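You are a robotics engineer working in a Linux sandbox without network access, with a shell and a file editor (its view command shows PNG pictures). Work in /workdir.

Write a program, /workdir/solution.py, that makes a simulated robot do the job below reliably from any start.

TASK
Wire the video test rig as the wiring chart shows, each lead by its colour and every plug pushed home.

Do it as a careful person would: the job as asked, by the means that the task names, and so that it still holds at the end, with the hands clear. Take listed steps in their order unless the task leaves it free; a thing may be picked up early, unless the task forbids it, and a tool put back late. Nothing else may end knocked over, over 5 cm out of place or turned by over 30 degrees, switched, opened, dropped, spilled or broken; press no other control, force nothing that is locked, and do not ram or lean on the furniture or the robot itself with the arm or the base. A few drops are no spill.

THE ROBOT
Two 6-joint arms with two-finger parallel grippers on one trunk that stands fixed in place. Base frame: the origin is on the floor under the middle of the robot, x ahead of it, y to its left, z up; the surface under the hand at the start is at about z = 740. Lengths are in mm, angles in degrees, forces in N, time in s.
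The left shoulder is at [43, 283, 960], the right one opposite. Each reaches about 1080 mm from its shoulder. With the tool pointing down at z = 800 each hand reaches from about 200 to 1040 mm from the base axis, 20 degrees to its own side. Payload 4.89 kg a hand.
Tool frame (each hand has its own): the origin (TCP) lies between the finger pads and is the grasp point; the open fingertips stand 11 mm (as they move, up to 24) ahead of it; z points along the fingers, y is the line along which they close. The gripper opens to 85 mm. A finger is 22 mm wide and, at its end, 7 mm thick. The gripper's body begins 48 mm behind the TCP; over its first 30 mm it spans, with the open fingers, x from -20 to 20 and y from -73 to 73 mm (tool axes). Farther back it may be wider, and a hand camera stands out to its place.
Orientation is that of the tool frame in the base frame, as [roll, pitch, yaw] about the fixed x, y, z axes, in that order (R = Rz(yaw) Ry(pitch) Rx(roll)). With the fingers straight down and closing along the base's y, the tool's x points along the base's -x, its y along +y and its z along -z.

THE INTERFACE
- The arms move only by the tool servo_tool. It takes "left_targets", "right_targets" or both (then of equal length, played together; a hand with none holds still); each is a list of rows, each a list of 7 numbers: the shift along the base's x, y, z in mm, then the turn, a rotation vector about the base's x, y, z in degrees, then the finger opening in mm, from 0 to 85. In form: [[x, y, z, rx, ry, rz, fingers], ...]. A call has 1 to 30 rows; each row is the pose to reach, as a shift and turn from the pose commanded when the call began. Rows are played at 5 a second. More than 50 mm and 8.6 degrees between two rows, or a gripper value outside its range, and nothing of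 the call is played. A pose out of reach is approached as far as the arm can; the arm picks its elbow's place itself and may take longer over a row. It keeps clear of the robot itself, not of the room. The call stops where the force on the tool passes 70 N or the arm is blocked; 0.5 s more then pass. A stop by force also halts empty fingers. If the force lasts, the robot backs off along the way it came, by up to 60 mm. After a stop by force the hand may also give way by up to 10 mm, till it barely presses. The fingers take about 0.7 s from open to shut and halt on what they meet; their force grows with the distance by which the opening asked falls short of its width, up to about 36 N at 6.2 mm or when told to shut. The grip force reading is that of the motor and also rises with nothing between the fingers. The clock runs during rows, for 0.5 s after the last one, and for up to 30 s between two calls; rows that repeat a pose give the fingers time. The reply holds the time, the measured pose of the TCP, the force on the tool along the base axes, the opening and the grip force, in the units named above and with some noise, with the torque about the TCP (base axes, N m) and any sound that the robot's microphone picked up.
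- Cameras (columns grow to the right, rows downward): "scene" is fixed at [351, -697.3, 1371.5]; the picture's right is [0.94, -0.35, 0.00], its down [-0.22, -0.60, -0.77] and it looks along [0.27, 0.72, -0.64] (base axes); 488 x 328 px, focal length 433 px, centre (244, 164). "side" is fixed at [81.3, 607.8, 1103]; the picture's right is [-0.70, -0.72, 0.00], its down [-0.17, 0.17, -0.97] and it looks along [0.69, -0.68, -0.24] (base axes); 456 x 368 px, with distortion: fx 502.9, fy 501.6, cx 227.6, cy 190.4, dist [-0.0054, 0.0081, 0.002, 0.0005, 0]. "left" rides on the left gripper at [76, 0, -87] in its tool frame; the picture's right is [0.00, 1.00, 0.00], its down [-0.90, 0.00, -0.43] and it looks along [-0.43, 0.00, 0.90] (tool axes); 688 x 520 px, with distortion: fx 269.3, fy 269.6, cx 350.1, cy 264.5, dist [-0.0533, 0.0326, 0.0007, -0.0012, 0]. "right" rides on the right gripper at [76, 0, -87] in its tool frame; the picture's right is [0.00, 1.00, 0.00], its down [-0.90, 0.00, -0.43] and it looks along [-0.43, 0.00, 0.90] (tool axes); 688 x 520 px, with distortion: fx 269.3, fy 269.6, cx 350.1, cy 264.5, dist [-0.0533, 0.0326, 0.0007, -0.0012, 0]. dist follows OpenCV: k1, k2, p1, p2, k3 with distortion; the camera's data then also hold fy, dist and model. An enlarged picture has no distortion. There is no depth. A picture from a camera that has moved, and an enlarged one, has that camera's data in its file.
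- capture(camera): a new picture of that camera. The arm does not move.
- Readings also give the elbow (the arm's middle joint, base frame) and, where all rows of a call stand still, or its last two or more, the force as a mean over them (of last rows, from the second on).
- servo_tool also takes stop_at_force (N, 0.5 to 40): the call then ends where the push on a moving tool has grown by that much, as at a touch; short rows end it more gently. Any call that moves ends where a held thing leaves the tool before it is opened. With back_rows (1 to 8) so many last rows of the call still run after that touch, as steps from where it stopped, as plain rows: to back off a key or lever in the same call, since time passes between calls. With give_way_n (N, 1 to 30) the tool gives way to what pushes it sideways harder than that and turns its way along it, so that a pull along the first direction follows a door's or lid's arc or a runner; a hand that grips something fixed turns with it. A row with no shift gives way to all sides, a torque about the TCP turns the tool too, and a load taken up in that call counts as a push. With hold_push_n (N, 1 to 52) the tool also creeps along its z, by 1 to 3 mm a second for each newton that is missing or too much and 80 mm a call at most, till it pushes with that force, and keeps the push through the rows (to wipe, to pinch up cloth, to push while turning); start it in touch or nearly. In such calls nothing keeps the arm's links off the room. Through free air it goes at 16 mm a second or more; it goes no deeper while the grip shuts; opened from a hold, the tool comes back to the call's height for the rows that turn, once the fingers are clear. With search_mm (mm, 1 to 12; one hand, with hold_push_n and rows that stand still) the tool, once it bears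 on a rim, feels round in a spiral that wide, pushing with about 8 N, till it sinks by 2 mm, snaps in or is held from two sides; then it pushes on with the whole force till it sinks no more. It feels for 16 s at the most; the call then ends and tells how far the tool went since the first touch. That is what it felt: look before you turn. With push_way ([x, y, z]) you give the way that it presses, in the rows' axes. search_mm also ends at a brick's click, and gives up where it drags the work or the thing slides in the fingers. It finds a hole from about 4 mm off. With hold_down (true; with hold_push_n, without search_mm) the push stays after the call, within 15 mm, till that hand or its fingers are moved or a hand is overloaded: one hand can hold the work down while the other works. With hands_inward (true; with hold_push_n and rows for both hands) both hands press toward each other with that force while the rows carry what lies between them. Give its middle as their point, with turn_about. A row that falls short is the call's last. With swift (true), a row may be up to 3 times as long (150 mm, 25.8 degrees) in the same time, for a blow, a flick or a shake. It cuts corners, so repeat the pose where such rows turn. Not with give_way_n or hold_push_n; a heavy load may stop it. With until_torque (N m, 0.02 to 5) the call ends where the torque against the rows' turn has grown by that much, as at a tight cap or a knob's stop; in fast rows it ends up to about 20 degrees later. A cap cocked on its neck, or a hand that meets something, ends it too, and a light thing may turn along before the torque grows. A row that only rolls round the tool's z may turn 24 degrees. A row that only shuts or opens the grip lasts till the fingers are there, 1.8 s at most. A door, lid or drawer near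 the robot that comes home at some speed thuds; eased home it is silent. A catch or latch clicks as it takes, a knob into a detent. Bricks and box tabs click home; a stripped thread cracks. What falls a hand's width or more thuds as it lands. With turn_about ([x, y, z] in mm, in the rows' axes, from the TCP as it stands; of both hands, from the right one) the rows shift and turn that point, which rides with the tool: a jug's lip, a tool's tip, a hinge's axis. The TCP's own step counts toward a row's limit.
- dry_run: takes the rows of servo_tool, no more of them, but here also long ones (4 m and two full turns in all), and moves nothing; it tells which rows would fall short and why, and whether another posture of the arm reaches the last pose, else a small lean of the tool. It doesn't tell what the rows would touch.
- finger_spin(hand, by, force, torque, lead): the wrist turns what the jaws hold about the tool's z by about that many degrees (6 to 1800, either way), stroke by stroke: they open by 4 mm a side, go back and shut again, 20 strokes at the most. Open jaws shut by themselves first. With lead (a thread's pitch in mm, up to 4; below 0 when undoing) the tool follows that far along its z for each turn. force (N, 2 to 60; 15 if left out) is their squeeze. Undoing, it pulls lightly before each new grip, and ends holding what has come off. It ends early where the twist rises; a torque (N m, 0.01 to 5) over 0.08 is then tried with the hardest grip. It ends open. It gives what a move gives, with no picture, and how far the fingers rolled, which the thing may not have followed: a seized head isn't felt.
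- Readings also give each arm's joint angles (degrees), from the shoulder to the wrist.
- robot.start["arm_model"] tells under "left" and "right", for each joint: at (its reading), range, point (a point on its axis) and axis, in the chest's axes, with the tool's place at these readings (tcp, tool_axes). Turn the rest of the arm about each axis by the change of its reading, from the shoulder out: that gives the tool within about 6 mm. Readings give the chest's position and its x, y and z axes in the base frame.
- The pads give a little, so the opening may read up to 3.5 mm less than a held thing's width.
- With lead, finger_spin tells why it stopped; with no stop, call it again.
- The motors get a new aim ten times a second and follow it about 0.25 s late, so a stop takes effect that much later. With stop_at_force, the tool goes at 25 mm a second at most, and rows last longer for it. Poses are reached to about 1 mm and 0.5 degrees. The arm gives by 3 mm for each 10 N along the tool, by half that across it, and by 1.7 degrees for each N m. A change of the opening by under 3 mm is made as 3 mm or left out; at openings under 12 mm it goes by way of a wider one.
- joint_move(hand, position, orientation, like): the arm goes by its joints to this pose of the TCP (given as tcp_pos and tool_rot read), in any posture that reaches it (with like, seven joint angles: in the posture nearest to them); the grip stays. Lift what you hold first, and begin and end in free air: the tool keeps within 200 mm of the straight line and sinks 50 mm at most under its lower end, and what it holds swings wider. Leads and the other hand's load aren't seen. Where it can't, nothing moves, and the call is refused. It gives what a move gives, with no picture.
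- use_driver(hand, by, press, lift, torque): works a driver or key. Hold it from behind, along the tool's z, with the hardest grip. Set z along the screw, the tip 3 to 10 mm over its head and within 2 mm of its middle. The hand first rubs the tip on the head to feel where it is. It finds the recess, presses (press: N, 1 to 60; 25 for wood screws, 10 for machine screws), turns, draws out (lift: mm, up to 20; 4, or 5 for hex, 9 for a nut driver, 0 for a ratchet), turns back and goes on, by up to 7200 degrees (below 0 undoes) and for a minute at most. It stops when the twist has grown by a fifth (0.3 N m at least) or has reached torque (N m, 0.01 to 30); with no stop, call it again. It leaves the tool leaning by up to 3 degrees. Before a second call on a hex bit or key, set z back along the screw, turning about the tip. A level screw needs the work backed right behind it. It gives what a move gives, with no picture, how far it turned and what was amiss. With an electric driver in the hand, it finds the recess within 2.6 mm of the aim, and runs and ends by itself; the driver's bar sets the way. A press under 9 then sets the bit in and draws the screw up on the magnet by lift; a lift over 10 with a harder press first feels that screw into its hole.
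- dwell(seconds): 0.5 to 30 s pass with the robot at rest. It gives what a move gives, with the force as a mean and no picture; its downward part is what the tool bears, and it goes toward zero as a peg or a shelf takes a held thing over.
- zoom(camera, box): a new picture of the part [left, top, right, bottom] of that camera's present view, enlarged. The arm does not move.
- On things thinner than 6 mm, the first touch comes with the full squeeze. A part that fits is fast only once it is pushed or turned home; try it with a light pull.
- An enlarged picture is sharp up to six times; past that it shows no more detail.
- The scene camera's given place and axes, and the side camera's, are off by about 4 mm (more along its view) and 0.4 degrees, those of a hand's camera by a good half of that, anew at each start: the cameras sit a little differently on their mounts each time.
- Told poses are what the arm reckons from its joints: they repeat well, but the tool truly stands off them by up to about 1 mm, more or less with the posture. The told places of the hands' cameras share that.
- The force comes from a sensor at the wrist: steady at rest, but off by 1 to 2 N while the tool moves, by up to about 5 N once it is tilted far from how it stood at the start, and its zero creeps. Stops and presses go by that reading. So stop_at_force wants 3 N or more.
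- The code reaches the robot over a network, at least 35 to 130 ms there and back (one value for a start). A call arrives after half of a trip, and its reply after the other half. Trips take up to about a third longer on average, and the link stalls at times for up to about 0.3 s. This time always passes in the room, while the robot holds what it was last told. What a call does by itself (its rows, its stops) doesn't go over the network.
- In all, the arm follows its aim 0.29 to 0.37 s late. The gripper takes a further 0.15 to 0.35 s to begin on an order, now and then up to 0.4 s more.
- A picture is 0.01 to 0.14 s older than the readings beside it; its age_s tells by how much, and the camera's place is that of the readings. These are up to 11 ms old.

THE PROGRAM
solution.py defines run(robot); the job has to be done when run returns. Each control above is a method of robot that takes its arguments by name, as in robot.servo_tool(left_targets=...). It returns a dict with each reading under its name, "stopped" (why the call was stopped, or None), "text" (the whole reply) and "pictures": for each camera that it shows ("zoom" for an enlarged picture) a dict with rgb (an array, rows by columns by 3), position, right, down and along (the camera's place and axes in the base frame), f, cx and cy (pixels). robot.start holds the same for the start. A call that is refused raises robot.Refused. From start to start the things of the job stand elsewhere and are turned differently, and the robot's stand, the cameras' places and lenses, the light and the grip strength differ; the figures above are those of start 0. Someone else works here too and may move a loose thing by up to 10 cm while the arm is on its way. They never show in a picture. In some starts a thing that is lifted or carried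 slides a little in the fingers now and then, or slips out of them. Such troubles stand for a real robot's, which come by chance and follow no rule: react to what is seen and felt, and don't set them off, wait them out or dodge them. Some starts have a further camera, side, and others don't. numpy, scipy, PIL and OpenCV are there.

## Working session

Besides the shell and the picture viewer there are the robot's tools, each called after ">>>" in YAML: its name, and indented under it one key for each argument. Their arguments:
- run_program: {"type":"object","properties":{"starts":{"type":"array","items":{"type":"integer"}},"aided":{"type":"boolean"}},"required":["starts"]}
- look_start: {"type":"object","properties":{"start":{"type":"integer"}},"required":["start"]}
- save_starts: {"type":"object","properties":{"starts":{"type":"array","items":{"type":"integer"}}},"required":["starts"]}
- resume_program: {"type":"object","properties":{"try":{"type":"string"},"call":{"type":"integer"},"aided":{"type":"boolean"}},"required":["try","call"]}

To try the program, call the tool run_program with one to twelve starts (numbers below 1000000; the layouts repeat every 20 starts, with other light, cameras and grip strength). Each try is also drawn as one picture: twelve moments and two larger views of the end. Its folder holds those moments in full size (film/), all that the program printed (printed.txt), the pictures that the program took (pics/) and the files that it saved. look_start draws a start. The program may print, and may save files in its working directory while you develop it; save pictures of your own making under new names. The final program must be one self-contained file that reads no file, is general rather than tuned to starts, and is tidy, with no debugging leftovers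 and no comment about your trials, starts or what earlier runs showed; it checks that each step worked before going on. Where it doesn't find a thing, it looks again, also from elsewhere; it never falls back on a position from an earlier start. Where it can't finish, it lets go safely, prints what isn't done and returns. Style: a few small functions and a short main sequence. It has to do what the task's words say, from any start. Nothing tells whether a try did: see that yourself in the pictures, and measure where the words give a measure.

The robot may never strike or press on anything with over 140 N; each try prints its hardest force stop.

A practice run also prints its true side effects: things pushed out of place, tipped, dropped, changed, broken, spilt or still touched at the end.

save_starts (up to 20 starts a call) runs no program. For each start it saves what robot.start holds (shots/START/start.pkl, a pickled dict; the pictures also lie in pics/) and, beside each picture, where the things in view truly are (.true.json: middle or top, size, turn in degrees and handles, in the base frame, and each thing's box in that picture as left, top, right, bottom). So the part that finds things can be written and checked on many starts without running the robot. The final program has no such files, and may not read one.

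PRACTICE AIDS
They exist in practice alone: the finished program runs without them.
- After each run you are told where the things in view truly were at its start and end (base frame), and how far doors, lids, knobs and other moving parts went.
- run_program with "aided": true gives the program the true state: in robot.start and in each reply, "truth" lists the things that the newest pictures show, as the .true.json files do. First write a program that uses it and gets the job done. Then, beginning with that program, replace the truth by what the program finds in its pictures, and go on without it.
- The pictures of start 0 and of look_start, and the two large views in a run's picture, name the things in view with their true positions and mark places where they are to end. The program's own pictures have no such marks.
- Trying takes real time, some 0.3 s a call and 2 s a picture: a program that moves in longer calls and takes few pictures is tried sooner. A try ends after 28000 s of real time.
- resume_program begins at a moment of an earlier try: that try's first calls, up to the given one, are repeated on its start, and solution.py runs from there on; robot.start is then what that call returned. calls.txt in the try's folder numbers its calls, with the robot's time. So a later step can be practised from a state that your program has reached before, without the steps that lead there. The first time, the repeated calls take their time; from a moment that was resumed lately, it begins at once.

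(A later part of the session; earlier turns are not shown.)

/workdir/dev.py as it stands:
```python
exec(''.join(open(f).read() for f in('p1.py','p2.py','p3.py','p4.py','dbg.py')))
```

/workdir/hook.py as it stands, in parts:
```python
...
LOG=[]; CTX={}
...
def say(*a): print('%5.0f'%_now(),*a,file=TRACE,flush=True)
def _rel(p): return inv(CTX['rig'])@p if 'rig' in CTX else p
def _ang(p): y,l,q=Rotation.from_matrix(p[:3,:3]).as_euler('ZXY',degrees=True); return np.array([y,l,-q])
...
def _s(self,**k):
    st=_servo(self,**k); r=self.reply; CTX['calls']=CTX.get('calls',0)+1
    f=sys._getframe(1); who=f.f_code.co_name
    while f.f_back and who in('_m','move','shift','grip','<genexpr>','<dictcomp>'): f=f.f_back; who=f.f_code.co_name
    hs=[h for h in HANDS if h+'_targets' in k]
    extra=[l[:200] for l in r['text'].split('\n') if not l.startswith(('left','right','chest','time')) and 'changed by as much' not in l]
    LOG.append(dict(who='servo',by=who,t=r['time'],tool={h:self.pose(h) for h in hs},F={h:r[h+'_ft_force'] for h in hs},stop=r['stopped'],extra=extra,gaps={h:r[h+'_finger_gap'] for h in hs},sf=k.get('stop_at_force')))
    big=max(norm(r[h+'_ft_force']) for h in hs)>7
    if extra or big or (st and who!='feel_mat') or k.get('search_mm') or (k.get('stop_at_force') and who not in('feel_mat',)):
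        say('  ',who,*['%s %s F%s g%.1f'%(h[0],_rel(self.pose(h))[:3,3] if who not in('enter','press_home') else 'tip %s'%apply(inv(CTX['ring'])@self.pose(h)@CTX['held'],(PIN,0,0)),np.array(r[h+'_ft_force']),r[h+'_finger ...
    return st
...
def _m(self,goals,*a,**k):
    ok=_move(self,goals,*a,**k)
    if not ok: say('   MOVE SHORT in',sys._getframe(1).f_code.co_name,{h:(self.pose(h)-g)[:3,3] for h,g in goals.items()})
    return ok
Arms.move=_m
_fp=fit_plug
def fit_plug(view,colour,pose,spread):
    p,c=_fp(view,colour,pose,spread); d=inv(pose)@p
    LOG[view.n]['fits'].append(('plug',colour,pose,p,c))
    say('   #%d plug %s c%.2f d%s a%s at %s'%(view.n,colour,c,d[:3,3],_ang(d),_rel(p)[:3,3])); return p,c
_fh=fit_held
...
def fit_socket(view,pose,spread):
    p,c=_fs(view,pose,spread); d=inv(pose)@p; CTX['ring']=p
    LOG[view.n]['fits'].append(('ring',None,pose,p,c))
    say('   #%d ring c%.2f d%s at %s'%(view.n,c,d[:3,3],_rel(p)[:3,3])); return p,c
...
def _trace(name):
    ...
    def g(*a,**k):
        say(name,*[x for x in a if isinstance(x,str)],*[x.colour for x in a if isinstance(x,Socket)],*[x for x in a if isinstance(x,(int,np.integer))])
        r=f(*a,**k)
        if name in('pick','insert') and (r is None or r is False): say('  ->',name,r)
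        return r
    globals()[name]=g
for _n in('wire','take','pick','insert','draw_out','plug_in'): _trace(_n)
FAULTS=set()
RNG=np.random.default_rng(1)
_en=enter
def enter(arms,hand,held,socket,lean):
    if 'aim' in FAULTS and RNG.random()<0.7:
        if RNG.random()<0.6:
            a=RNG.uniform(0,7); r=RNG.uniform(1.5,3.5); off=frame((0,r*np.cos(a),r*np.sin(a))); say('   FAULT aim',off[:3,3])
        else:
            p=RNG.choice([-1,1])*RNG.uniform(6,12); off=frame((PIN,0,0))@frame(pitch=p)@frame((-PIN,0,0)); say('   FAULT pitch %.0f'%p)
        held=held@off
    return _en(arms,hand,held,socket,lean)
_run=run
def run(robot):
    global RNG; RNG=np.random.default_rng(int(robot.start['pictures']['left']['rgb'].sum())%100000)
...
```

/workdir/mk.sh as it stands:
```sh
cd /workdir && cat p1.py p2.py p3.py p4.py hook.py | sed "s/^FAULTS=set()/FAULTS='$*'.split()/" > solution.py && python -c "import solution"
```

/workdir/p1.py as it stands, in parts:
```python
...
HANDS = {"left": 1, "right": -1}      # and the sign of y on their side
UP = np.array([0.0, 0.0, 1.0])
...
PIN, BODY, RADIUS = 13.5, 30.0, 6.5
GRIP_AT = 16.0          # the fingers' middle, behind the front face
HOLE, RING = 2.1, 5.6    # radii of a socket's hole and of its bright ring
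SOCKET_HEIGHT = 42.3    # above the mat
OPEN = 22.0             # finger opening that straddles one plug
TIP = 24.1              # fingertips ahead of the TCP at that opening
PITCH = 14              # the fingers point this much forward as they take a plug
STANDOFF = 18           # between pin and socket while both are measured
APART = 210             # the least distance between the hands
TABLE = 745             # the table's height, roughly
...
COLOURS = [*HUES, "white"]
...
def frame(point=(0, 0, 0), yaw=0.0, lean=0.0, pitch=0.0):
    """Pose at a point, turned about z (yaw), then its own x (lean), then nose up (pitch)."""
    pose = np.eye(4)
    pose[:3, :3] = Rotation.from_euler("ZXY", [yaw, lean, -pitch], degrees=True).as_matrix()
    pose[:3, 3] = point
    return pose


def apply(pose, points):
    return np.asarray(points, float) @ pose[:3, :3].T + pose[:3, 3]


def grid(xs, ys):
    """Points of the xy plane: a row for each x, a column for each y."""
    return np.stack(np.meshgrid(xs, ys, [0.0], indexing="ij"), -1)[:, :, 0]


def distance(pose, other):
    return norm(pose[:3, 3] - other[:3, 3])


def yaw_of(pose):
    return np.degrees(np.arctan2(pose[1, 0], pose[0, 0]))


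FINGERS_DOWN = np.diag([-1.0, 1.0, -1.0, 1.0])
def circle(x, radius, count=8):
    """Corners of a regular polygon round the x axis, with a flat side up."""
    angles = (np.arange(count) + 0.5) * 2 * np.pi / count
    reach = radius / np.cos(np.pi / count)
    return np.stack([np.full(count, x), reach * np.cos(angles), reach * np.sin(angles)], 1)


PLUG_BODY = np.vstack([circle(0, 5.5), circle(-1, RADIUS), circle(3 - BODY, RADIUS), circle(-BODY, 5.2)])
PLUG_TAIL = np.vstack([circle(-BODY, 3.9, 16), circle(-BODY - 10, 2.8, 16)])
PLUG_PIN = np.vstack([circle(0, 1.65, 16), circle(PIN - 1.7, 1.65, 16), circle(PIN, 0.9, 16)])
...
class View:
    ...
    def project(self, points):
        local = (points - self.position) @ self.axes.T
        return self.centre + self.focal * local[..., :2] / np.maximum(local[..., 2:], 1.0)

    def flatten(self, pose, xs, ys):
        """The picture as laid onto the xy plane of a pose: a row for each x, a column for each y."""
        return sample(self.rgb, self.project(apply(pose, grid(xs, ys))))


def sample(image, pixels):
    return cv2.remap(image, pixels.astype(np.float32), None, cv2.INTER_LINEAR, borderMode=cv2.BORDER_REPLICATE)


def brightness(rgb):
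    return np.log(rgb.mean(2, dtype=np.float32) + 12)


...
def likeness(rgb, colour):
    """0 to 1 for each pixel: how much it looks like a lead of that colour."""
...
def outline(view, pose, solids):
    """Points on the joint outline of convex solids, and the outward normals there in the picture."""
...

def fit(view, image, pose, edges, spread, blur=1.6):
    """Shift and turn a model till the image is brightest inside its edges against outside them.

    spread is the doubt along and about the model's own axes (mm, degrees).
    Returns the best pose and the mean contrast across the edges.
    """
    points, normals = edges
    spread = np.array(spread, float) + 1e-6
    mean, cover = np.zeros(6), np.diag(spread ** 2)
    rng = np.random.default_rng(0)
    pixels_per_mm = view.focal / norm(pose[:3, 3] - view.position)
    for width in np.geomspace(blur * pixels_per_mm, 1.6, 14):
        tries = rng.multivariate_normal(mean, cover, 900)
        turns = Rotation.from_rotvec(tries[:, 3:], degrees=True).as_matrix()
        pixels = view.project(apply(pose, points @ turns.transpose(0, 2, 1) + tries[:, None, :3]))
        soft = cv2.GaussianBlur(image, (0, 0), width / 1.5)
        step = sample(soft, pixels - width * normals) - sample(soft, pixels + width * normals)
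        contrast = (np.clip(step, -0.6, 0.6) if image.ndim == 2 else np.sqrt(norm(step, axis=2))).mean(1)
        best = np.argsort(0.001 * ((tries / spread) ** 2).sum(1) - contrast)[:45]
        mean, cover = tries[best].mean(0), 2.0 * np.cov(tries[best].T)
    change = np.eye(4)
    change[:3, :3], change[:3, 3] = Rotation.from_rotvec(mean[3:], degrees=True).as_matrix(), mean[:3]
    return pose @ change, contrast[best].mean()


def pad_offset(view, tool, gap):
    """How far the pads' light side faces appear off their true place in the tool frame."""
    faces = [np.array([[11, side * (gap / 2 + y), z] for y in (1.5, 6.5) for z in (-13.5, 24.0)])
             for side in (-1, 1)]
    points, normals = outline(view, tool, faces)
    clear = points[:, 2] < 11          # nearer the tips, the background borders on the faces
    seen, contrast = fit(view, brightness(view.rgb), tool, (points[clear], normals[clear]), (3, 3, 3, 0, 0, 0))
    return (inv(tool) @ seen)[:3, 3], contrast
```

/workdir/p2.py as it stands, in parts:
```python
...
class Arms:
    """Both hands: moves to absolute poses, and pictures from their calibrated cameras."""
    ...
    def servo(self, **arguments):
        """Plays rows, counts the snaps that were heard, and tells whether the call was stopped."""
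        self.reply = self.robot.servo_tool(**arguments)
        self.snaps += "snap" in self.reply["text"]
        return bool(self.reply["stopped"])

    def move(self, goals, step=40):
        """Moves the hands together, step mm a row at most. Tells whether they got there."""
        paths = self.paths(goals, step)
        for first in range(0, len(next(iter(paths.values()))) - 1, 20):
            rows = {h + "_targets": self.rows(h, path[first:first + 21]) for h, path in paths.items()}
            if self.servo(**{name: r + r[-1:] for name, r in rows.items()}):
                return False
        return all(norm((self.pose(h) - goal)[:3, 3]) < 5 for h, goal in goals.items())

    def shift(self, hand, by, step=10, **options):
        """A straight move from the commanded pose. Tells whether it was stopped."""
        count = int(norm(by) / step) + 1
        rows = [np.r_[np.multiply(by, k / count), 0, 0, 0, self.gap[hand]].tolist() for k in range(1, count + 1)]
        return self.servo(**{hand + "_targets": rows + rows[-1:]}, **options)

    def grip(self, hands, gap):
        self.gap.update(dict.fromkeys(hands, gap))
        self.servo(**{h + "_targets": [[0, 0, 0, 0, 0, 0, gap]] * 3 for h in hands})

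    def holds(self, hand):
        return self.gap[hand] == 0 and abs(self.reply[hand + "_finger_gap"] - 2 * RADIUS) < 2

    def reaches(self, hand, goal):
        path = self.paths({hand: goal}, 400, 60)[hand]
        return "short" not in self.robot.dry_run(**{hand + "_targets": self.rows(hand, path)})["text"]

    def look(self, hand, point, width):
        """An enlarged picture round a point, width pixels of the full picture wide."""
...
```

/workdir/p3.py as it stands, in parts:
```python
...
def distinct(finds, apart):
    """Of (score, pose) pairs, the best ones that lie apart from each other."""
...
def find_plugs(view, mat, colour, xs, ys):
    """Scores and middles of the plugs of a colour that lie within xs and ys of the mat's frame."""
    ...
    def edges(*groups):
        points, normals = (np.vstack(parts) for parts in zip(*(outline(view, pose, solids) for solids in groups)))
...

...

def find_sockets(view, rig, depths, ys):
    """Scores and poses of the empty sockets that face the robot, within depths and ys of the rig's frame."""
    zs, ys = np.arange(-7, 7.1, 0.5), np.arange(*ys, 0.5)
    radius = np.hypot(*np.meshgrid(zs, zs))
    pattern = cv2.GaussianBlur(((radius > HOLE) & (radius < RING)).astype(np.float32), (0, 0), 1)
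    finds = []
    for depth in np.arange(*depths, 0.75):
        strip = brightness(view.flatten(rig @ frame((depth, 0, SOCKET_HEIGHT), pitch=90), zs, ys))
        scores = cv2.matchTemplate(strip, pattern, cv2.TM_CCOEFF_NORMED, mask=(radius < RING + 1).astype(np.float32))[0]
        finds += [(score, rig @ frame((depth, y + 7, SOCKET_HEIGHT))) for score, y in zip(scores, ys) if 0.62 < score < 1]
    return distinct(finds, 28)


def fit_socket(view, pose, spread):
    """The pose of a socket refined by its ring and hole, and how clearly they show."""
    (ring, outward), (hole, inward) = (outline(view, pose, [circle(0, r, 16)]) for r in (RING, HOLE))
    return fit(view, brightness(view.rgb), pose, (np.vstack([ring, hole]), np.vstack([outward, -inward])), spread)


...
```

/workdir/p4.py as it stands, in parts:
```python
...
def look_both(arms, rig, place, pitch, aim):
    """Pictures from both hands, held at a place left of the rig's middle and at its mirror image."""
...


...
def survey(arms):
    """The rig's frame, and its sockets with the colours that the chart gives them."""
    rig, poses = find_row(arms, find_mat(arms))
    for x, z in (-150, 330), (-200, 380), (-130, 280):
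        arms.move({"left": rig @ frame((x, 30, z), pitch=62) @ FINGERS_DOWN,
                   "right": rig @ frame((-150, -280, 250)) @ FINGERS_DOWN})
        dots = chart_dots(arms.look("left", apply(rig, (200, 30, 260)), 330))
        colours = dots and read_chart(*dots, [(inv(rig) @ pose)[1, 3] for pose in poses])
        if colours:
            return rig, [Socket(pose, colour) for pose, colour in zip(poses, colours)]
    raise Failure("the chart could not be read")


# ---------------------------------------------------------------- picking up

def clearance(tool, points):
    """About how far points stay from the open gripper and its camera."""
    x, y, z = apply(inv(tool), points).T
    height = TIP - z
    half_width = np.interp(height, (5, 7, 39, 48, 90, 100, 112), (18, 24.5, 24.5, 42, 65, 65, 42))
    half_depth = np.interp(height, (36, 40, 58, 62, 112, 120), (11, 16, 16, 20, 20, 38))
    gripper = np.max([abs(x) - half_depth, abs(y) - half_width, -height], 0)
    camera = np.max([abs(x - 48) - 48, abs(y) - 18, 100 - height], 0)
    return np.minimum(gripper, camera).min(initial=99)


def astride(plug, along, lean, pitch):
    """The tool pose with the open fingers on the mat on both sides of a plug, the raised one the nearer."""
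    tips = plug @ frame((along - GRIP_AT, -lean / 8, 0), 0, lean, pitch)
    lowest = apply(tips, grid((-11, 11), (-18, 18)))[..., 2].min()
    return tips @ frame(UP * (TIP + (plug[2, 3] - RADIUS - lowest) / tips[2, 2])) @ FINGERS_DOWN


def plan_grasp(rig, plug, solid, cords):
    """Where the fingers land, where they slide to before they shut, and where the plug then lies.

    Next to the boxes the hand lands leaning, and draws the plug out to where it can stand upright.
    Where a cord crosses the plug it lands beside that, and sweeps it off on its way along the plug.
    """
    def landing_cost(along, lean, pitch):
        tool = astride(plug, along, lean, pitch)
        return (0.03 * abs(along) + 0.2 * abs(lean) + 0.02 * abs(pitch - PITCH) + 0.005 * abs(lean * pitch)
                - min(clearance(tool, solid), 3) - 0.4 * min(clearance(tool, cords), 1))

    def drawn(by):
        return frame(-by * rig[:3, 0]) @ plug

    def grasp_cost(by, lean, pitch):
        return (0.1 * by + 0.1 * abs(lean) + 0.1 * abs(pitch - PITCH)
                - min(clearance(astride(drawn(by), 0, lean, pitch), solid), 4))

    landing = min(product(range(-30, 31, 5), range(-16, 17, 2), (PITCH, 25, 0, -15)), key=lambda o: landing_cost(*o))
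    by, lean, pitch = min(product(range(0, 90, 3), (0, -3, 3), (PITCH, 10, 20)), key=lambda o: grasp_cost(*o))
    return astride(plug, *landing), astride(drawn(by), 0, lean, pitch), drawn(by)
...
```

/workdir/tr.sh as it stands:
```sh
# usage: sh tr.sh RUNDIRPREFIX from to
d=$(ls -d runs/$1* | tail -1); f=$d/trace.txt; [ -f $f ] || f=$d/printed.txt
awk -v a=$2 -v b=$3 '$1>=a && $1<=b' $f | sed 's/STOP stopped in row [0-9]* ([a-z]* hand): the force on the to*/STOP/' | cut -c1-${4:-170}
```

```bash
cd /workdir && grep -h -B3 -A3 "held thing left" runs/015_start33/trace.txt runs/015_start36/trace.txt | cut -c1-260; echo; sh tr.sh 015_start27 107 215 200 | grep -v "plan\|set_down"; grep -h "first touch\|felt" runs/015_start27/trace.txt | head -2 | cut -c1-400
```

```text
  104    set_down r [ -61.2 -166.3   28.8] F[-0.3  0.6  1.9] g22.1 STOP
  108    set_down r [ -72.2 -161.6   29.5] F[0.5 0.2 1.4] g22.1 STOP
  110 draw_out
  111    draw_out l [-68.6 283.6 112.6] F[ 0.1  0.9 -0.3] g0.0 r [ -73.2 -161.7  113.7] F[ 0.1  0.2 -0.4] g13.1 STOP! stopped in row 6 (left hand): the held thing left the tool; the commanded pose is now the measured one heard: thud stopped in row 6 (left hand
  111    MOVE SHORT in draw_out {'left': array([-0.2, -0.2, -0.1]), 'right': array([-1. , -0.1, -1. ])}
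  114 plug_in
  121 insert right blue 0
--
  407    plan [-20.9   0. ] [ 0. 14.] clear 67.1 cords 99.0 | [-20.9   0. ] [ 0. 14.] clear 67.1 cords 99.0 |
  415    set_down r [-132.5 -296.6   25.7] F[0.  0.8 0.3] g22.0 STOP
  417 draw_out
  419    draw_out l [-133.1  152.9  111.4] F[ 0.8 -0.1  0.2] g12.8 r [-132.6 -296.3  110.3] F[ 0.4  0.4 -0.6] g0.0 STOP! stopped in row 6 (right hand): the held thing left the tool; the commanded pose is now the measured one stopped in row 6 (right hand): the 
  419    MOVE SHORT in draw_out {'left': array([-0.2, -0.1,  0.1]), 'right': array([-0.2,  0.2, -0.8])}
  421 plug_in
  433 insert left red 0

  107 insert left blue 0
  109    #58 held blue c0.48 d[ 0.4  0.2 -0.2] a[ 0.2 -0.   0.1]
  109    #59 ring c0.50 d[0.5 2.5 0.9] at [-0.6 55.8 40.9]
  110    #61 held blue c0.48 d[-0.  -0.1  0. ] a[-0. -0. -0.]
  110    #62 ring c0.56 d[-0.   0.1  0.1] at [-0.6 55.8 40.9]
  110    FAULT pitch -12
  118    enter l tip [ 5.6  0.2 -0.7] F[-0.3 -0.3 -0.2] g12.9 STOP
  121    press_home l tip [ 7.8 -0.5 -0.7] F[-1.3 -0.6  0. ] g12.9 STOP
  123    #69 plug blue c0.03 d[-20.7   1.2  -0. ] a[ 0. -0.  0.] at [-25.4  57.   40.9]
  123   -> insert False
  127 take
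  131 pick blue left
  131    #76 plug blue c0.55 d[ 0.4 -1.7 -0. ] a[-3.6 -0.   0. ] at [-13.6  59.4   6.5]
  144 plug_in
  149 insert left blue 0
  151    #86 held blue c0.44 d[ 2.7  0.  -0.8] a[-0.   0.   0.1]
  151    #87 ring c0.52 d[ 0.1 -0.3  0.1] at [-0.5 55.5 41. ]
  151    FAULT aim [ 0.  -0.3 -3. ]
  158    enter l tip [3.2 0.3 2.6] F[-1.5 -0.6  0. ] g12.9 STOP
  160    press_home l tip [3.2 0.1 2.7] F[-2.7 -0.5  0.3] g12.9 STOP
  162    #94 plug blue c0.05 d[-14.    1.1  -0.1] a[-0. -0. -0.] at [-18.5  56.6  40.9]
  162   -> insert False
  166 take
  170 pick blue left
  170    #101 plug blue c0.54 d[ 0.   1.2 -0. ] a[ 1.7  0.  -0. ] at [-17.   58.2   6.5]
  182 plug_in
  187 insert left blue 0
  189    #111 held blue c0.42 d[ 2.4  0.  -0.8] a[ 0.   0.  -0.2]
  189    #112 ring c0.52 d[ 0.1 -0.3  0.1] at [-0.4 55.2 41.1]
  189    FAULT aim [0.  2.1 1.3]
  196    enter l tip [ 4.9 -0.2 -1.4] F[-1.1  2.2  0.2] g12.9 STOP
  202    press_home l tip [16.7 -0.4 -1.8] F[-1.7  0.3  0.8] g12.9 STOP heard: snap
  205 wire green
  205 take
  211 pick green left
  211    #124 plug green c0.56 d[-1.8  0.1  0. ] a[-0.9 -0.  -0. ] at [-224.3  300.7    6.5]
  342    enter r tip [10.3  0.  -1.2] F[-1.8 -0.9  0.3] g12.9 STOP! stopped in row 2 (right hand): it sank and bears again, or is held from two sides; the commanded pose is now the measured one the right tool went since the first touch: [9.8, 2.9, 0.6] stopped in row 2 (right hand): it sank and bears again, or is held from two sides; the commanded pose is now the measured one
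  441    enter r tip [ 9.3 -0.3 -0.8] F[-2.5  0.5 -1. ] g12.9 STOP! stopped in row 2 (right hand): it sank and bears again, or is held from two sides; the commanded pose is now the measured one the right tool went since the first touch: [9.1, 0.0, -1.3] stopped in row 2 (right hand): it sank and bears again, or is held from two sides; the commanded pose is now the measured one
```

```bash
cd /workdir
python - <<'E'
s=open('p1.py').read()
i=s.index('def fit('); j=s.index('def pad_offset(')
s=s[:i]+'''def fit(sights, pose, spread, blur=1.6):
    """Shifts and turns a model till the images are brightest inside its edges against outside them.

    A sight is a view, an image made from it, and the model's edges there.
    spread is the doubt along and about the model's own axes (mm, degrees).
    Returns the best pose and the mean contrast across the edges.
    """
    spread = np.array(spread, float) + 1e-6
    mean, cover = np.zeros(6), np.diag(spread ** 2)
    rng = np.random.default_rng(0)
    pixels_per_mm = sights[0][0].focal / norm(pose[:3, 3] - sights[0][0].position)
    for width in np.geomspace(blur * pixels_per_mm, 1.6, 14):
        tries = rng.multivariate_normal(mean, cover, 900)
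        turns = Rotation.from_rotvec(tries[:, 3:], degrees=True).as_matrix()
        contrast = 0
        for view, image, (points, normals) in sights:
            pixels = view.project(apply(pose, points @ turns.transpose(0, 2, 1) + tries[:, None, :3]))
            soft = cv2.GaussianBlur(image, (0, 0), width / 1.5)
            step = sample(soft, pixels - width * normals) - sample(soft, pixels + width * normals)
            step = np.clip(step, -0.6, 0.6) if image.ndim == 2 else np.sqrt(norm(step, axis=2))
            contrast = contrast + step.mean(1) / len(sights)
        best = np.argsort(0.001 * ((tries / spread) ** 2).sum(1) - contrast)[:45]
        mean, cover = tries[best].mean(0), 2.0 * np.cov(tries[best].T)
    change = np.eye(4)
    change[:3, :3], change[:3, 3] = Rotation.from_rotvec(mean[3:], degrees=True).as_matrix(), mean[:3]
    return pose @ change, contrast[best].mean()


'''+s[j:]
s=s.replace("seen, contrast = fit(view, brightness(view.rgb), tool, (points[clear], normals[clear]), (3, 3, 3, 0, 0, 0))","seen, contrast = fit([(view, brightness(view.rgb), (points[clear], normals[clear]))], tool, (3, 3, 3, 0, 0, 0))")
s=s.replace("GRIP_AT = 16.0 ","GRIP_AT = 17.0 ")
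s=s.replace('''def yaw_of(pose):''','''def across(rig, pose):
    """How far to the left a pose lies in the rig's frame."""
    return (inv(rig) @ pose)[1, 3]


def yaw_of(pose):''')
open('p1.py','w').write(s)

s=open('p2.py').read()
i=s.index('    def move('); j=s.index('    def shift(')
s=s[:i]+'''    def move(self, goals, step=40, **options):
        """Moves the hands together, step mm a row at most. Tells whether that went without a stop."""
        paths = self.paths(goals, step)
        for first in range(0, len(next(iter(paths.values()))) - 1, 20):
            rows = {h + "_targets": self.rows(h, path[first:first + 21]) for h, path in paths.items()}
            if self.servo(**{name: r + r[-1:] for name, r in rows.items()}, **options):
                return False
        return True

'''+s[j:]
s=s.replace('''    def grip(self, hands, gap):
        self.gap.update(dict.fromkeys(hands, gap))
        self.servo(**{h + "_targets": [[0, 0, 0, 0, 0, 0, gap]] * 3 for h in hands})
''','''    def grip(self, hand, gap):
        self.gap[hand] = gap
        self.servo(**{hand + "_targets": [[0, 0, 0, 0, 0, 0, gap]] * 3})
''')
open('p2.py','w').write(s)

s=open('p3.py').read()
i=s.index('def fit_plug('); j=s.index('def find_sockets(')
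s=s[:i]+'''def fit_plug(views, colour, pose, spread):
    """The pose of a plug refined by its outline, and how clearly that shows."""
    sights = [(view, likeness(view.rgb, colour), outline(view, pose, [PLUG_BODY, PLUG_TAIL])) for view in views]
    return fit(sights, pose, spread)


def fit_loose(views, colour, middle):
    """The same for a plug that may rest on other leads, from its middle as the first view has it on the mat."""
    ray = views[0].position - middle[:3, 3]
    guesses = [frame(height * ray / ray[2]) @ middle @ frame((BODY / 2, 0, 0)) for height in (0, 12, 24, 36)]
    pose, _ = max((fit_plug(views, colour, guess, (2, 2, 4, 0, 10, 6)) for guess in guesses), key=lambda f: f[1])
    return fit_plug(views, colour, pose, (1, 1, 2, 0, 4, 2))


def fit_held(view, colour, pose):
    """The same for a plug between the pads, which may have slid or tipped: by its colour, then by its edges."""
    def refine(image, start, groups, spread, blur):
        points, normals = (np.vstack(parts) for parts in zip(*(outline(view, start, solids) for solids in groups)))
        free = (abs(points[:, 1]) < RADIUS - 0.1) | (points[:, 0] < 4 - BODY)     # the pads mirror the rest
        return fit([(view, image, (points[free], normals[free]))], start, spread, blur)

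    def by_colour(slide, tip):
        start = pose @ frame((slide - GRIP_AT, 0, 0), pitch=tip) @ frame((GRIP_AT, 0, 0))
        return refine(likeness(view.rgb, colour), start, [[PLUG_BODY, PLUG_TAIL]], (4, 0.2, 0.5, 0, 3, 0), 1.6)

    best, contrast = by_colour(0, 0)
    if contrast < 0.3:
        best, contrast = max((by_colour(*guess) for guess in product((0, 8), range(-24, 25, 8))), key=lambda f: f[1])
    groups = [PLUG_BODY, PLUG_TAIL, PLUG_PIN], [PLUG_BODY[PLUG_BODY[:, 2] > RADIUS - 0.1]], [PLUG_BODY[-8:]]
    return refine(view.rgb / np.float32(255), best, groups, (1.5, 0.2, 1.0, 0, 2, 0.5), 0.6)[0], contrast


'''+s[j:]
s=s.replace('''    return fit(view, brightness(view.rgb), pose, (np.vstack([ring, hole]), np.vstack([outward, -inward])), spread)''','''    edges = np.vstack([ring, hole]), np.vstack([outward, -inward])
    return fit([(view, brightness(view.rgb), edges)], pose, spread)''')
open('p3.py','w').write(s)

s=open('p4.py').read()
s=s.replace("[(inv(rig) @ pose)[1, 3] for pose in poses]","[across(rig, pose) for pose in poses]")
i=s.index('# ---------------------------------------------------------------- picking up')
head=s[:i].rstrip('\n')+'''


def overviews(arms, rig):
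    """Pictures of the mat and the sockets from both hands, from one pair of places after another."""
    for place in (-80, 190, 250), (-60, 260, 300), (-170, 120, 300):
        yield look_both(arms, rig, place, -5, (-140, place[1], 0))


def find_loose(arms, rig, colours, count):
    """For each of the colours, the middles of up to count loose plugs, from left to right."""
    finds = dict.fromkeys(colours, [])
    for views in overviews(arms, rig):
        for colour, view in product(colours, views):
            more = find_plugs(view, rig, colour, (-330, -14), (-420, 420))
            finds[colour] = distinct(finds[colour] + more, 28)[:count]
        if all(len(best) == count and best[-1][0] > 0.65 for best in finds.values()):
            break
    return {colour: sorted((pose for _, pose in best), key=lambda pose: -across(rig, pose))
            for colour, best in finds.items()}


def wiring_order(arms, rig, sockets):
    """The colours so ordered that no plugged lead loops round a loose plug; else the hindmost comes first."""
    loose = find_loose(arms, rig, COLOURS, 2)

    def cost(colour):
        left, right = (across(rig, socket.pose) for socket in sockets if socket.colour == colour)
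        ys = np.array([across(rig, plug) for other in loose if other != colour for plug in loose[other]])
        covered = np.maximum(np.minimum(left - ys, ys - right) + 30, 0).sum()
        return covered - 0.01 * sum((inv(rig) @ plug)[0, 3] for plug in loose[colour])

    while loose:
        colour = min(loose, key=cost)
        del loose[colour]
        yield colour


def inspect(arms, rig, sockets):
    """For each socket, how far its plug is seen to stand short of home; infinite where none is seen."""
    gaps = np.full(len(sockets), np.inf)
    for views in overviews(arms, rig):
        for (k, socket), view in product(enumerate(sockets), views):
            if abs(across(rig, socket.pose) - across(rig, frame(view.position))) < 200:
                plug, contrast = fit_plug([view], socket.colour, socket.pose @ frame((-3, 0, 0)), (4, 2, 0, 0, 0, 0))
                if contrast > 0.25 and distance(plug, socket.pose) < PIN:
                    gaps[k] = min(gaps[k], -(inv(socket.pose) @ plug)[0, 3])
        if gaps.max() < HOME:
            break
    return gaps
'''
open('p4.py','w').write(head)
open('p5.py','w').write('''

# ---------------------------------------------------------------- picking up

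def clearance(tool, points):
    """About how far points stay from the open gripper and its camera."""
    x, y, z = apply(inv(tool), points).T
    height = TIP - z
    half_width = np.interp(height, (5, 7, 39, 48, 90, 100, 112), (18, 24.5, 24.5, 42, 65, 65, 42))
    half_depth = np.interp(height, (36, 40, 58, 62, 112, 120), (11, 16, 16, 20, 20, 38))
    gripper = np.max([abs(x) - half_depth, abs(y) - half_width, -height], 0)
    camera = np.max([abs(x - 48) - 48, abs(y) - 18, 100 - height], 0)
    return np.minimum(gripper, camera).min(initial=99)


def obstacles(view, rig, sockets, colour, plug):
    """Points on the boxes' fronts and the plugs in them, and points on other leads round a plug."""
    wall = grid(np.arange(0, 160, 5), across(rig, plug) + np.arange(-120, 121, 5))
    solid = [apply(rig @ frame(pitch=90), wall.reshape(-1, 3))]
    solid += [apply(s.pose, circle(x, RADIUS)) for s in sockets if s.filled for x in range(-45, 0, 5)]
    xs, ys = np.arange(-50, 20), np.arange(-35, 36)
    below = frame((*plug[:2, 3], rig[2, 3] + 4.5), yaw_of(plug))
    flat, spots, cords = view.flatten(below, xs, ys), grid(xs, ys), []
    for other in (socket for socket in sockets if socket.colour != colour):
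        seen = (cv2.blur(likeness(flat, other.colour), (3, 3)) > 0.7) & (abs(spots[..., 1]) > 3)
        cords += [apply(below, spots[seen] + height * UP) for height in ((0, 30) if other.filled else (0,))]
    return np.vstack(solid), np.vstack(cords)


def astride(rig, plug, along, lean, pitch):
    """The tool pose with the open fingers on both sides of a plug, down to its underside or the mat."""
    tips = plug @ frame((along - GRIP_AT, -lean / 8, 0), 0, lean, pitch)
    room = apply(tips, grid((-11, 11), (-18, 18)))[..., 2].min() - rig[2, 3]
    return tips @ frame(UP * (TIP - min(room / tips[2, 2], RADIUS))) @ FINGERS_DOWN


def plan_grasp(rig, plug, solid, cords):
    """Where the fingers land, where they slide to before they shut, and where the plug then lies.

    Next to the boxes the hand lands leaning, and draws the plug out to where it can stand upright.
    Where a cord crosses the plug it lands beside that, and sweeps it off on its way along the plug.
    """
    def landing_cost(along, lean, pitch):
        tool = astride(rig, plug, along, lean, pitch)
        return (0.03 * abs(along) + 0.2 * abs(lean) + 0.02 * abs(pitch - PITCH) + 0.005 * abs(lean * pitch)
                - min(clearance(tool, solid), 3) - 0.4 * min(clearance(tool, cords), 2))

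    def drawn(by):
        return frame(-by * rig[:3, 0]) @ plug

    def grasp_cost(by, lean, pitch):
        return (0.1 * by + 0.1 * abs(lean) + 0.1 * abs(pitch - PITCH)
                - min(clearance(astride(rig, drawn(by), 0, lean, pitch), solid), 4))

    landing = min(product(range(-30, 31, 5), range(-16, 17, 2), (PITCH, 25, 0, -15)), key=lambda o: landing_cost(*o))
    by, lean, pitch = min(product(range(0, 90, 3), (0, -3, 3), (PITCH, 10, 20)), key=lambda o: grasp_cost(*o))
    return astride(rig, plug, *landing), astride(rig, drawn(by), 0, lean, pitch), drawn(by)


def in_hand(pitch, x=0, z=TIP - 4):
    """A plug's pose in the frame of a tool that holds it at that pitch, at x and z of that frame."""
    return frame((x, 0, z)) @ FINGERS_DOWN @ frame(pitch=-pitch) @ frame((GRIP_AT, 0, 0))


def hover(middle):
    """The tool pose that has the camera straight above a plug's middle."""
    return middle @ frame((70, 0, 190)) @ FINGERS_DOWN


def locate(arms, rig, colour, hand, middle):
    """A view from above and the pose of the plug below the hand, measured from two places, or None."""
    views = [arms.look(hand, middle[:3, 3], 150)]
    near = find_plugs(views[0], frame((*middle[:2, 3], rig[2, 3])), colour, (-45, 45), (-45, 45))
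    if not near:
        return None
    middle = near[0][1]
    arms.shift(hand, -np.copysign(80, middle[:3, 1] @ rig[:3, 0]) * middle[:3, 1], 40)
    views.append(arms.look(hand, middle[:3, 3], 150))
    plug, contrast = fit_loose(views, colour, middle)
    if apply(plug, [(0, 0, 0), (-BODY, 0, 0)])[:, 2].max() < rig[2, 3] + RADIUS + 2.5:
        plug = frame((*plug[:2, 3], rig[2, 3] + RADIUS), yaw_of(plug))
    return (views[0], plug) if contrast > 0.3 else None


def set_down(arms, hand, goal):
    """Lowers the fingers to a pose, or till they touch. Tells whether they got there."""
    arms.shift(hand, (goal - arms.pose(hand))[:3, 3] + 4 * goal[:3, 2], 2, stop_at_force=4)
    x, y, z = (inv(goal) @ arms.pose(hand))[:3, 3]
    return z > -3.5 and np.hypot(x, y) < 3.5


def let_go(arms, hand):
    arms.grip(hand, 19)
    arms.shift(hand, -110 * arms.pose(hand)[:3, 2], 25)
    arms.gap[hand] = OPEN


def pick(arms, rig, sockets, colour, hand, middle):
    """Takes the plug below the hand. Returns its pose in the tool's frame, or None."""
    view, plug = locate(arms, rig, colour, hand, middle) or (None, None)
    if plug is None or min(distance(plug, socket.pose) for socket in sockets) < PIN:
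        return None
    landing, grasp, plug = plan_grasp(rig, plug, *obstacles(view, rig, sockets, colour, plug))
    if all(arms.move({hand: landing @ frame(-height * UP)}) for height in (110, 45)) and set_down(arms, hand, landing):
        if distance(landing, grasp) > 2:
            arms.move({hand: frame((arms.pose(hand)[2, 3] - landing[2, 3] + 0.5) * UP) @ grasp}, 3)
            set_down(arms, hand, grasp)
        arms.grip(hand, 0)
        if arms.holds(hand):
            plug = inv(arms.pose(hand)) @ plug
            x, _, z = apply(plug, (-GRIP_AT, 0, 0))
            return in_hand(np.degrees(np.arctan2(plug[2, 0], -plug[0, 0])), x, z)
    let_go(arms, hand)
    return None


def put_down(arms, hand, tool):
    """Lays what the hand holds on the mat, with the tool at about that pose."""
    if arms.holds(hand):
        arms.move({hand: frame(70 * UP) @ tool}, 25)
        set_down(arms, hand, tool)
    let_go(arms, hand)


def step_aside(arms, rig, hand, poses):
    """Takes an idle hand to where it leaves the other one free at all those poses."""
    side = HANDS[hand]
    y = side * max(150, APART + max(side * across(rig, pose) for pose in poses))
    arms.move({hand: rig @ frame((-130, y, 250)) @ FINGERS_DOWN})


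def take(arms, rig, sockets, empty):
    """Takes a lead's loose ends, both if they lie far enough apart. Returns each hand's plug pose in it."""
    colour = empty[0].colour
    middles = find_loose(arms, rig, [colour], len(empty))[colour]
    if not middles:
        return {}
    hands = list(HANDS)
    if across(rig, middles[0]) - across(rig, middles[-1]) < APART:
        hands.sort(key=lambda hand: -HANDS[hand] * (middles[0] + empty[0].pose)[1, 3])
        step_aside(arms, rig, hands.pop(), middles[:1] + [socket.pose for socket in empty])
    arms.move({hand: hover(middle) for hand, middle in zip(hands, middles)})
    held = {}
    for hand, middle in zip(hands, middles):
        plug = pick(arms, rig, sockets, colour, hand, middle)
        if plug is None:
            for other in held:
                let_go(arms, other)
            return {}
        held[hand] = plug
    return held


# ---------------------------------------------------------------- plugging in

def before(socket, held, lean, gap, above=0):
    """The tool pose that has the held plug's tip a gap before a socket."""
    return socket.pose @ frame((-PIN - gap, 0, above), lean=lean) @ inv(held)


def choose_lean(arms, hand, held, socket):
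    """The least roll about the plug's axis with which the arm reaches a socket."""
    leans = -HANDS[hand] * np.array([0, 8, 16, 24])
    return next((lean for lean in leans if arms.reaches(hand, before(socket, held, lean, -PIN - 10, 60))), 0)


def carry(arms, rig, held, places, leans, free):
    """Carries the held plugs over the other leads to places before the boxes. Puts them back if that fails.

    A lead that is free at both ends is first drawn out from under the ones that are plugged in.
    """
    grasps = {hand: arms.pose(hand) for hand in held}
    back = max((inv(rig) @ grasps[hand] @ held[hand])[0, 3] for hand in held) + 250
    shifts = [85 * UP, 100 * UP - back * rig[:3, 0]] if free else [60 * UP]
    legs = [({hand: frame(shift) @ grasps[hand] for hand in held}, {"stop_at_force": 7}) for shift in shifts]
    legs += [({hand: rig @ frame((x, places[hand], z), lean=leans[hand]) @ inv(held[hand]) for hand in held}, {})
             for x, z in ((-190, 230) if free else (-150, 170), (-PIN - STANDOFF, 120))]
    if all(arms.move(goals, 28, **guard) and all(map(arms.holds, held)) for goals, guard in legs):
        return True
    arms.move({hand: frame(85 * UP) @ grasps[hand] for hand in held}, 28)
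    for hand in held:
        put_down(arms, hand, grasps[hand])
    return False


def line_up(arms, hand, held, socket, lean):
    """Measures the held plug and its socket in the same pictures. Returns the plug's pose in the hand, or None."""
    for _ in range(4):
        arms.move({hand: before(socket, held, lean, STANDOFF)}, 20)
        if not arms.holds(hand):
            break
        tool = arms.pose(hand)
        plug, plug_contrast = fit_held(arms.look(hand, apply(tool @ held, (-17, 0, 0)), 160), socket.colour, tool @ held)
        ring, ring_contrast = fit_socket(arms.look(hand, socket.pose[:3, 3], 116), socket.pose, (2, 3, 1.5, 0, 0, 0))
        if plug_contrast > 0.22:
            held = inv(tool) @ plug
        if ring_contrast > 0.25:
            socket.pose = ring
            if plug_contrast > 0.22 and abs(across(ring, plug)) < 1.5:
                return held
    return None


def depth(arms, hand, held, socket):
    """How far the held plug's pin has come into a socket."""
    return (inv(socket.pose) @ arms.pose(hand) @ held)[0, 3] + PIN


def enter(arms, hand, held, socket, lean):
    """Puts the held plug's pin into the socket, feeling for the hole if need be. Tells whether it is in."""
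    forward = socket.pose[:3, 0]
    for gap in 10, 6, 3:
        arms.move({hand: before(socket, held, lean, gap)}, 5)
    arms.shift(hand, (PIN + 7) * forward, 1, stop_at_force=8)
    first = depth(arms, hand, held, socket)
    if first < 6:
        arms.shift(hand, 0 * forward, hold_push_n=10, search_mm=4, push_way=forward.tolist())
    if depth(arms, hand, held, socket) > min(first + 1.5, 3):
        return True
    arms.shift(hand, -10 * forward)
    return False


def rock(arms, hand, socket, turn):
    """Tips the held plug about the socket's mouth, while pushing it."""
    rows = [[0, 0, 0, *(angle * socket.pose[:3, 1]).tolist(), 0] for angle in np.linspace(0, turn, 13)[1:]]
    arms.servo(**{hand + "_targets": rows}, hold_push_n=20, push_way=socket.pose[:3, 0].tolist(),
               turn_about=(socket.pose - arms.pose(hand))[:3, 3].tolist())


def press_home(arms, hand, held, socket, lean):
    """Pushes the held plug on till it snaps in. One that jams is rocked, and then gripped anew."""
    snaps = arms.snaps
    for force in 22, 26, 30:
        arms.shift(hand, 20 * socket.pose[:3, 0], 1, stop_at_force=force)
        for turn in 5, -10, 15, -20:
            if arms.snaps == snaps and depth(arms, hand, held, socket) < PIN - 1:
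                rock(arms, hand, socket, turn)
        if arms.snaps > snaps:
            return
        reached, held = depth(arms, hand, held, socket), in_hand(PITCH)
        arms.grip(hand, 19)
        arms.move({hand: before(socket, held, lean, -min(reached, 9))}, 5)
        arms.grip(hand, 0)
        if not arms.holds(hand):
            return


def insert(arms, hand, held, socket, lean):
    """Plugs the held plug in and lets it go, or lays it on the mat. Tells whether it snapped in."""
    snaps = arms.snaps
    arms.move({hand: before(socket, held, lean, STANDOFF, 80)}, 30)
    for _ in range(3):
        seen = line_up(arms, hand, held, socket, lean)
        if seen is not None and enter(arms, hand, seen, socket, lean):
            if arms.snaps == snaps:
                press_home(arms, hand, seen, socket, lean)
            let_go(arms, hand)
            return arms.snaps > snaps
    put_down(arms, hand, before(socket, held, 0, 90, RADIUS - SOCKET_HEIGHT))
    return False


def plug_in(arms, rig, held, empty):
    """Brings the held plugs to their sockets and plugs them in, the outer one while the other one waits."""
    goals = {"left": empty[0], "right": empty[-1]}
    places = {hand: across(rig, goals[hand].pose) for hand in held}
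    first, *waiting = sorted(held, key=lambda hand: -HANDS[hand] * places[hand])
    for hand in waiting:
        places[hand] = places[first] + HANDS[hand] * max(APART, places["left"] - places["right"])
    leans = {hand: choose_lean(arms, hand, held[hand], goals[hand]) for hand in held}
    if carry(arms, rig, held, places, leans, len(empty) == 2):
        goals[first].filled = insert(arms, first, held[first], goals[first], leans[first])
        for hand in waiting:
            step_aside(arms, rig, first, [goals[hand].pose])
            goals[hand].filled = insert(arms, hand, held[hand], goals[hand], leans[hand])


def wire(arms, rig, sockets, colour):
    """Plugs both ends of a lead in, taking up anew whatever is still loose."""
    for _ in range(6):
        empty = [socket for socket in sockets if socket.colour == colour and not socket.filled]
        if not empty:
            return
        held = take(arms, rig, sockets, empty)
        if held:
            plug_in(arms, rig, held, empty)


def run(robot):
    arms = Arms(robot)
    try:
        rig, sockets = survey(arms)
        for colour in wiring_order(arms, rig, sockets):
            wire(arms, rig, sockets, colour)
        gaps = inspect(arms, rig, sockets)
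        for socket, gap in zip(sockets, gaps):
            if gap > HOME:
                print(f"Not done: a {socket.colour} plug is not seen home in its socket.")
    except (Failure, robot.Refused) as trouble:
        print(f"Not done: the wiring, since {trouble}.")
''')
s=open('p1.py').read()
s=s.replace("APART = 210 ","HOME = 3                # a plug that stands out by less is home\nAPART = 210 ")
open('p1.py','w').write(s)

s=open('hook.py').read()
s=s.replace("""def fit_plug(view,colour,pose,spread):
    p,c=_fp(view,colour,pose,spread); d=inv(pose)@p
    LOG[view.n]['fits'].append(('plug',colour,pose,p,c))
    say('   #%d plug %s c%.2f d%s a%s at %s'%(view.n,colour,c,d[:3,3],_ang(d),_rel(p)[:3,3])); return p,c""","""def fit_loose(views,colour,pose):
    p,c=_fp(views,colour,pose); d=inv(pose)@p
    for view in views: LOG[view.n]['fits'].append(('plug',colour,pose,p,c))
    say('   #%d,%d plug %s c%.2f a%s at %s'%(views[0].n,views[1].n,colour,c,_ang(_rel(p)),_rel(p)[:3,3])); return p,c
_in=inspect
def inspect(arms,rig,sockets):
    g=_in(arms,rig,sockets); say('inspect',g,[int(s.filled) for s in sockets]); print('snapped',sum(s.filled for s in sockets),'max gap %.1f'%max(g)); return g""").replace("_fp=fit_plug","_fp=fit_loose")
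s=s.replace("""    if not ok: say('   MOVE SHORT in',sys._getframe(1).f_code.co_name,{h:(self.pose(h)-g)[:3,3] for h,g in goals.items()})""","""    if ok and max(distance(self.pose(h),g) for h,g in goals.items())>5: say('   MOVE SHORT in',sys._getframe(1).f_code.co_name,{h:(self.pose(h)-g)[:3,3] for h,g in goals.items()})
    if 'drop' in FAULTS and any(self.holds(h) for h in goals):
        f=sys._getframe(1)
        while f.f_code.co_name.startswith('<'): f=f.f_back
        who=f.f_code.co_name; CTX['leg']=CTX.get('leg',0)+1 if CTX.get('last')==who else 0; CTX['last']=who
        p={('carry',0):0.22}.get((who,CTX['leg']),0.05 if who in('carry','insert','line_up') and 'late' in FAULTS else 0)
        if RNG.random()<p:
            h=RNG.choice([h for h in goals if self.holds(h)]); say('   FAULT drop',h,who,CTX['leg']); self.grip(h,30); self.grip(h,0)
    else: CTX['last']=None
""")
s=s.replace("in('wire','take','pick','insert','draw_out','plug_in')","in('wire','take','pick','insert','carry','put_down')").replace("if name in('pick','insert') and","if name in('pick','insert','carry') and")
s=s.replace("if who not in('enter','press_home') else","if who not in('enter','press_home','rock') else").replace("k.get('search_mm') or (k.get('stop_at_force') and who not in('feel_mat',))","k.get('hold_push_n') or (k.get('stop_at_force') and who not in('feel_mat','carry'))")
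s=s.replace("r['stopped'][:200]","r['stopped'][:75]").replace("and 'changed by as much' not in l]","and 'changed by as much' not in l and not l.startswith('stopped')]")
s=s.replace("""    if 'aim' in FAULTS and RNG.random()<0.7:
        if RNG.random()<0.6:""","""    if False:
        if RNG.random()<0.6:""")
s=s.replace("_run=run\n","""_lu=line_up
def line_up(arms,hand,held,socket,lean):
    held=_lu(arms,hand,held,socket,lean)
    if held is not None and 'aim' in FAULTS and RNG.random()<0.5:
        if RNG.random()<0.2:
            a=RNG.uniform(0,7); r=RNG.uniform(1.5,3.5); off=frame((0,r*np.cos(a),r*np.sin(a))); say('   FAULT aim',off[:3,3])
        else:
            p=RNG.choice([-1,1])*RNG.uniform(5,11); off=frame((PIN,0,0))@frame(pitch=p)@frame((-PIN,0,0)); say('   FAULT pitch %.0f'%p)
        held=held@off; CTX['held']=held
    return held
_run=run
""")
i=s.index("_en=enter"); j=s.index("_lu=line_up"); s=s[:i]+s[j:]
open('hook.py','w').write(s)
E
sed -i 's/p4.py hook.py/p4.py p5.py hook.py/' mk.sh; sed -i "s/'p4.py',/'p4.py','p5.py',/" dev.py; sed -i "1,2c import sys\nexec(open('dev.py').read())" show.py; sh mk.sh aim; python ev.py 1
```

```text
 90 mean [ 0.31 -0.19 -0.1   0.57] sd [0.96 0.55 0.85 1.84] con [0.31 0.37 0.46] 0.32s
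   [014_20#92g c0.43 d[-0.   0.2] p4] [014_20#217o c0.46 d[0.1 0.7] p9] [014_28#133y c0.48 d[0.7 0.8] p7] [014_30#232o c0.49 d[1.  0.1] p5] [014_31#92g c0.50 d[ 0.6 -0.7] p4] 015_27#299o e[1.6 0.  2.1] p17 [015_32#334p c0.34 d[12.6 10.8] p22] [015_33#171y c0.48 d[ 0.4 -0.4] p4] 015_34#333p e[-5.7 -1.2  4.2] p-4 015_35#39b e[-2.1 -0.1  1.8] p-3 [015_35#424w c0.15 d[34.6 -5.5] p-18] [015_37#93g c0.50 d[ 1.4 -0.5] p5]
```

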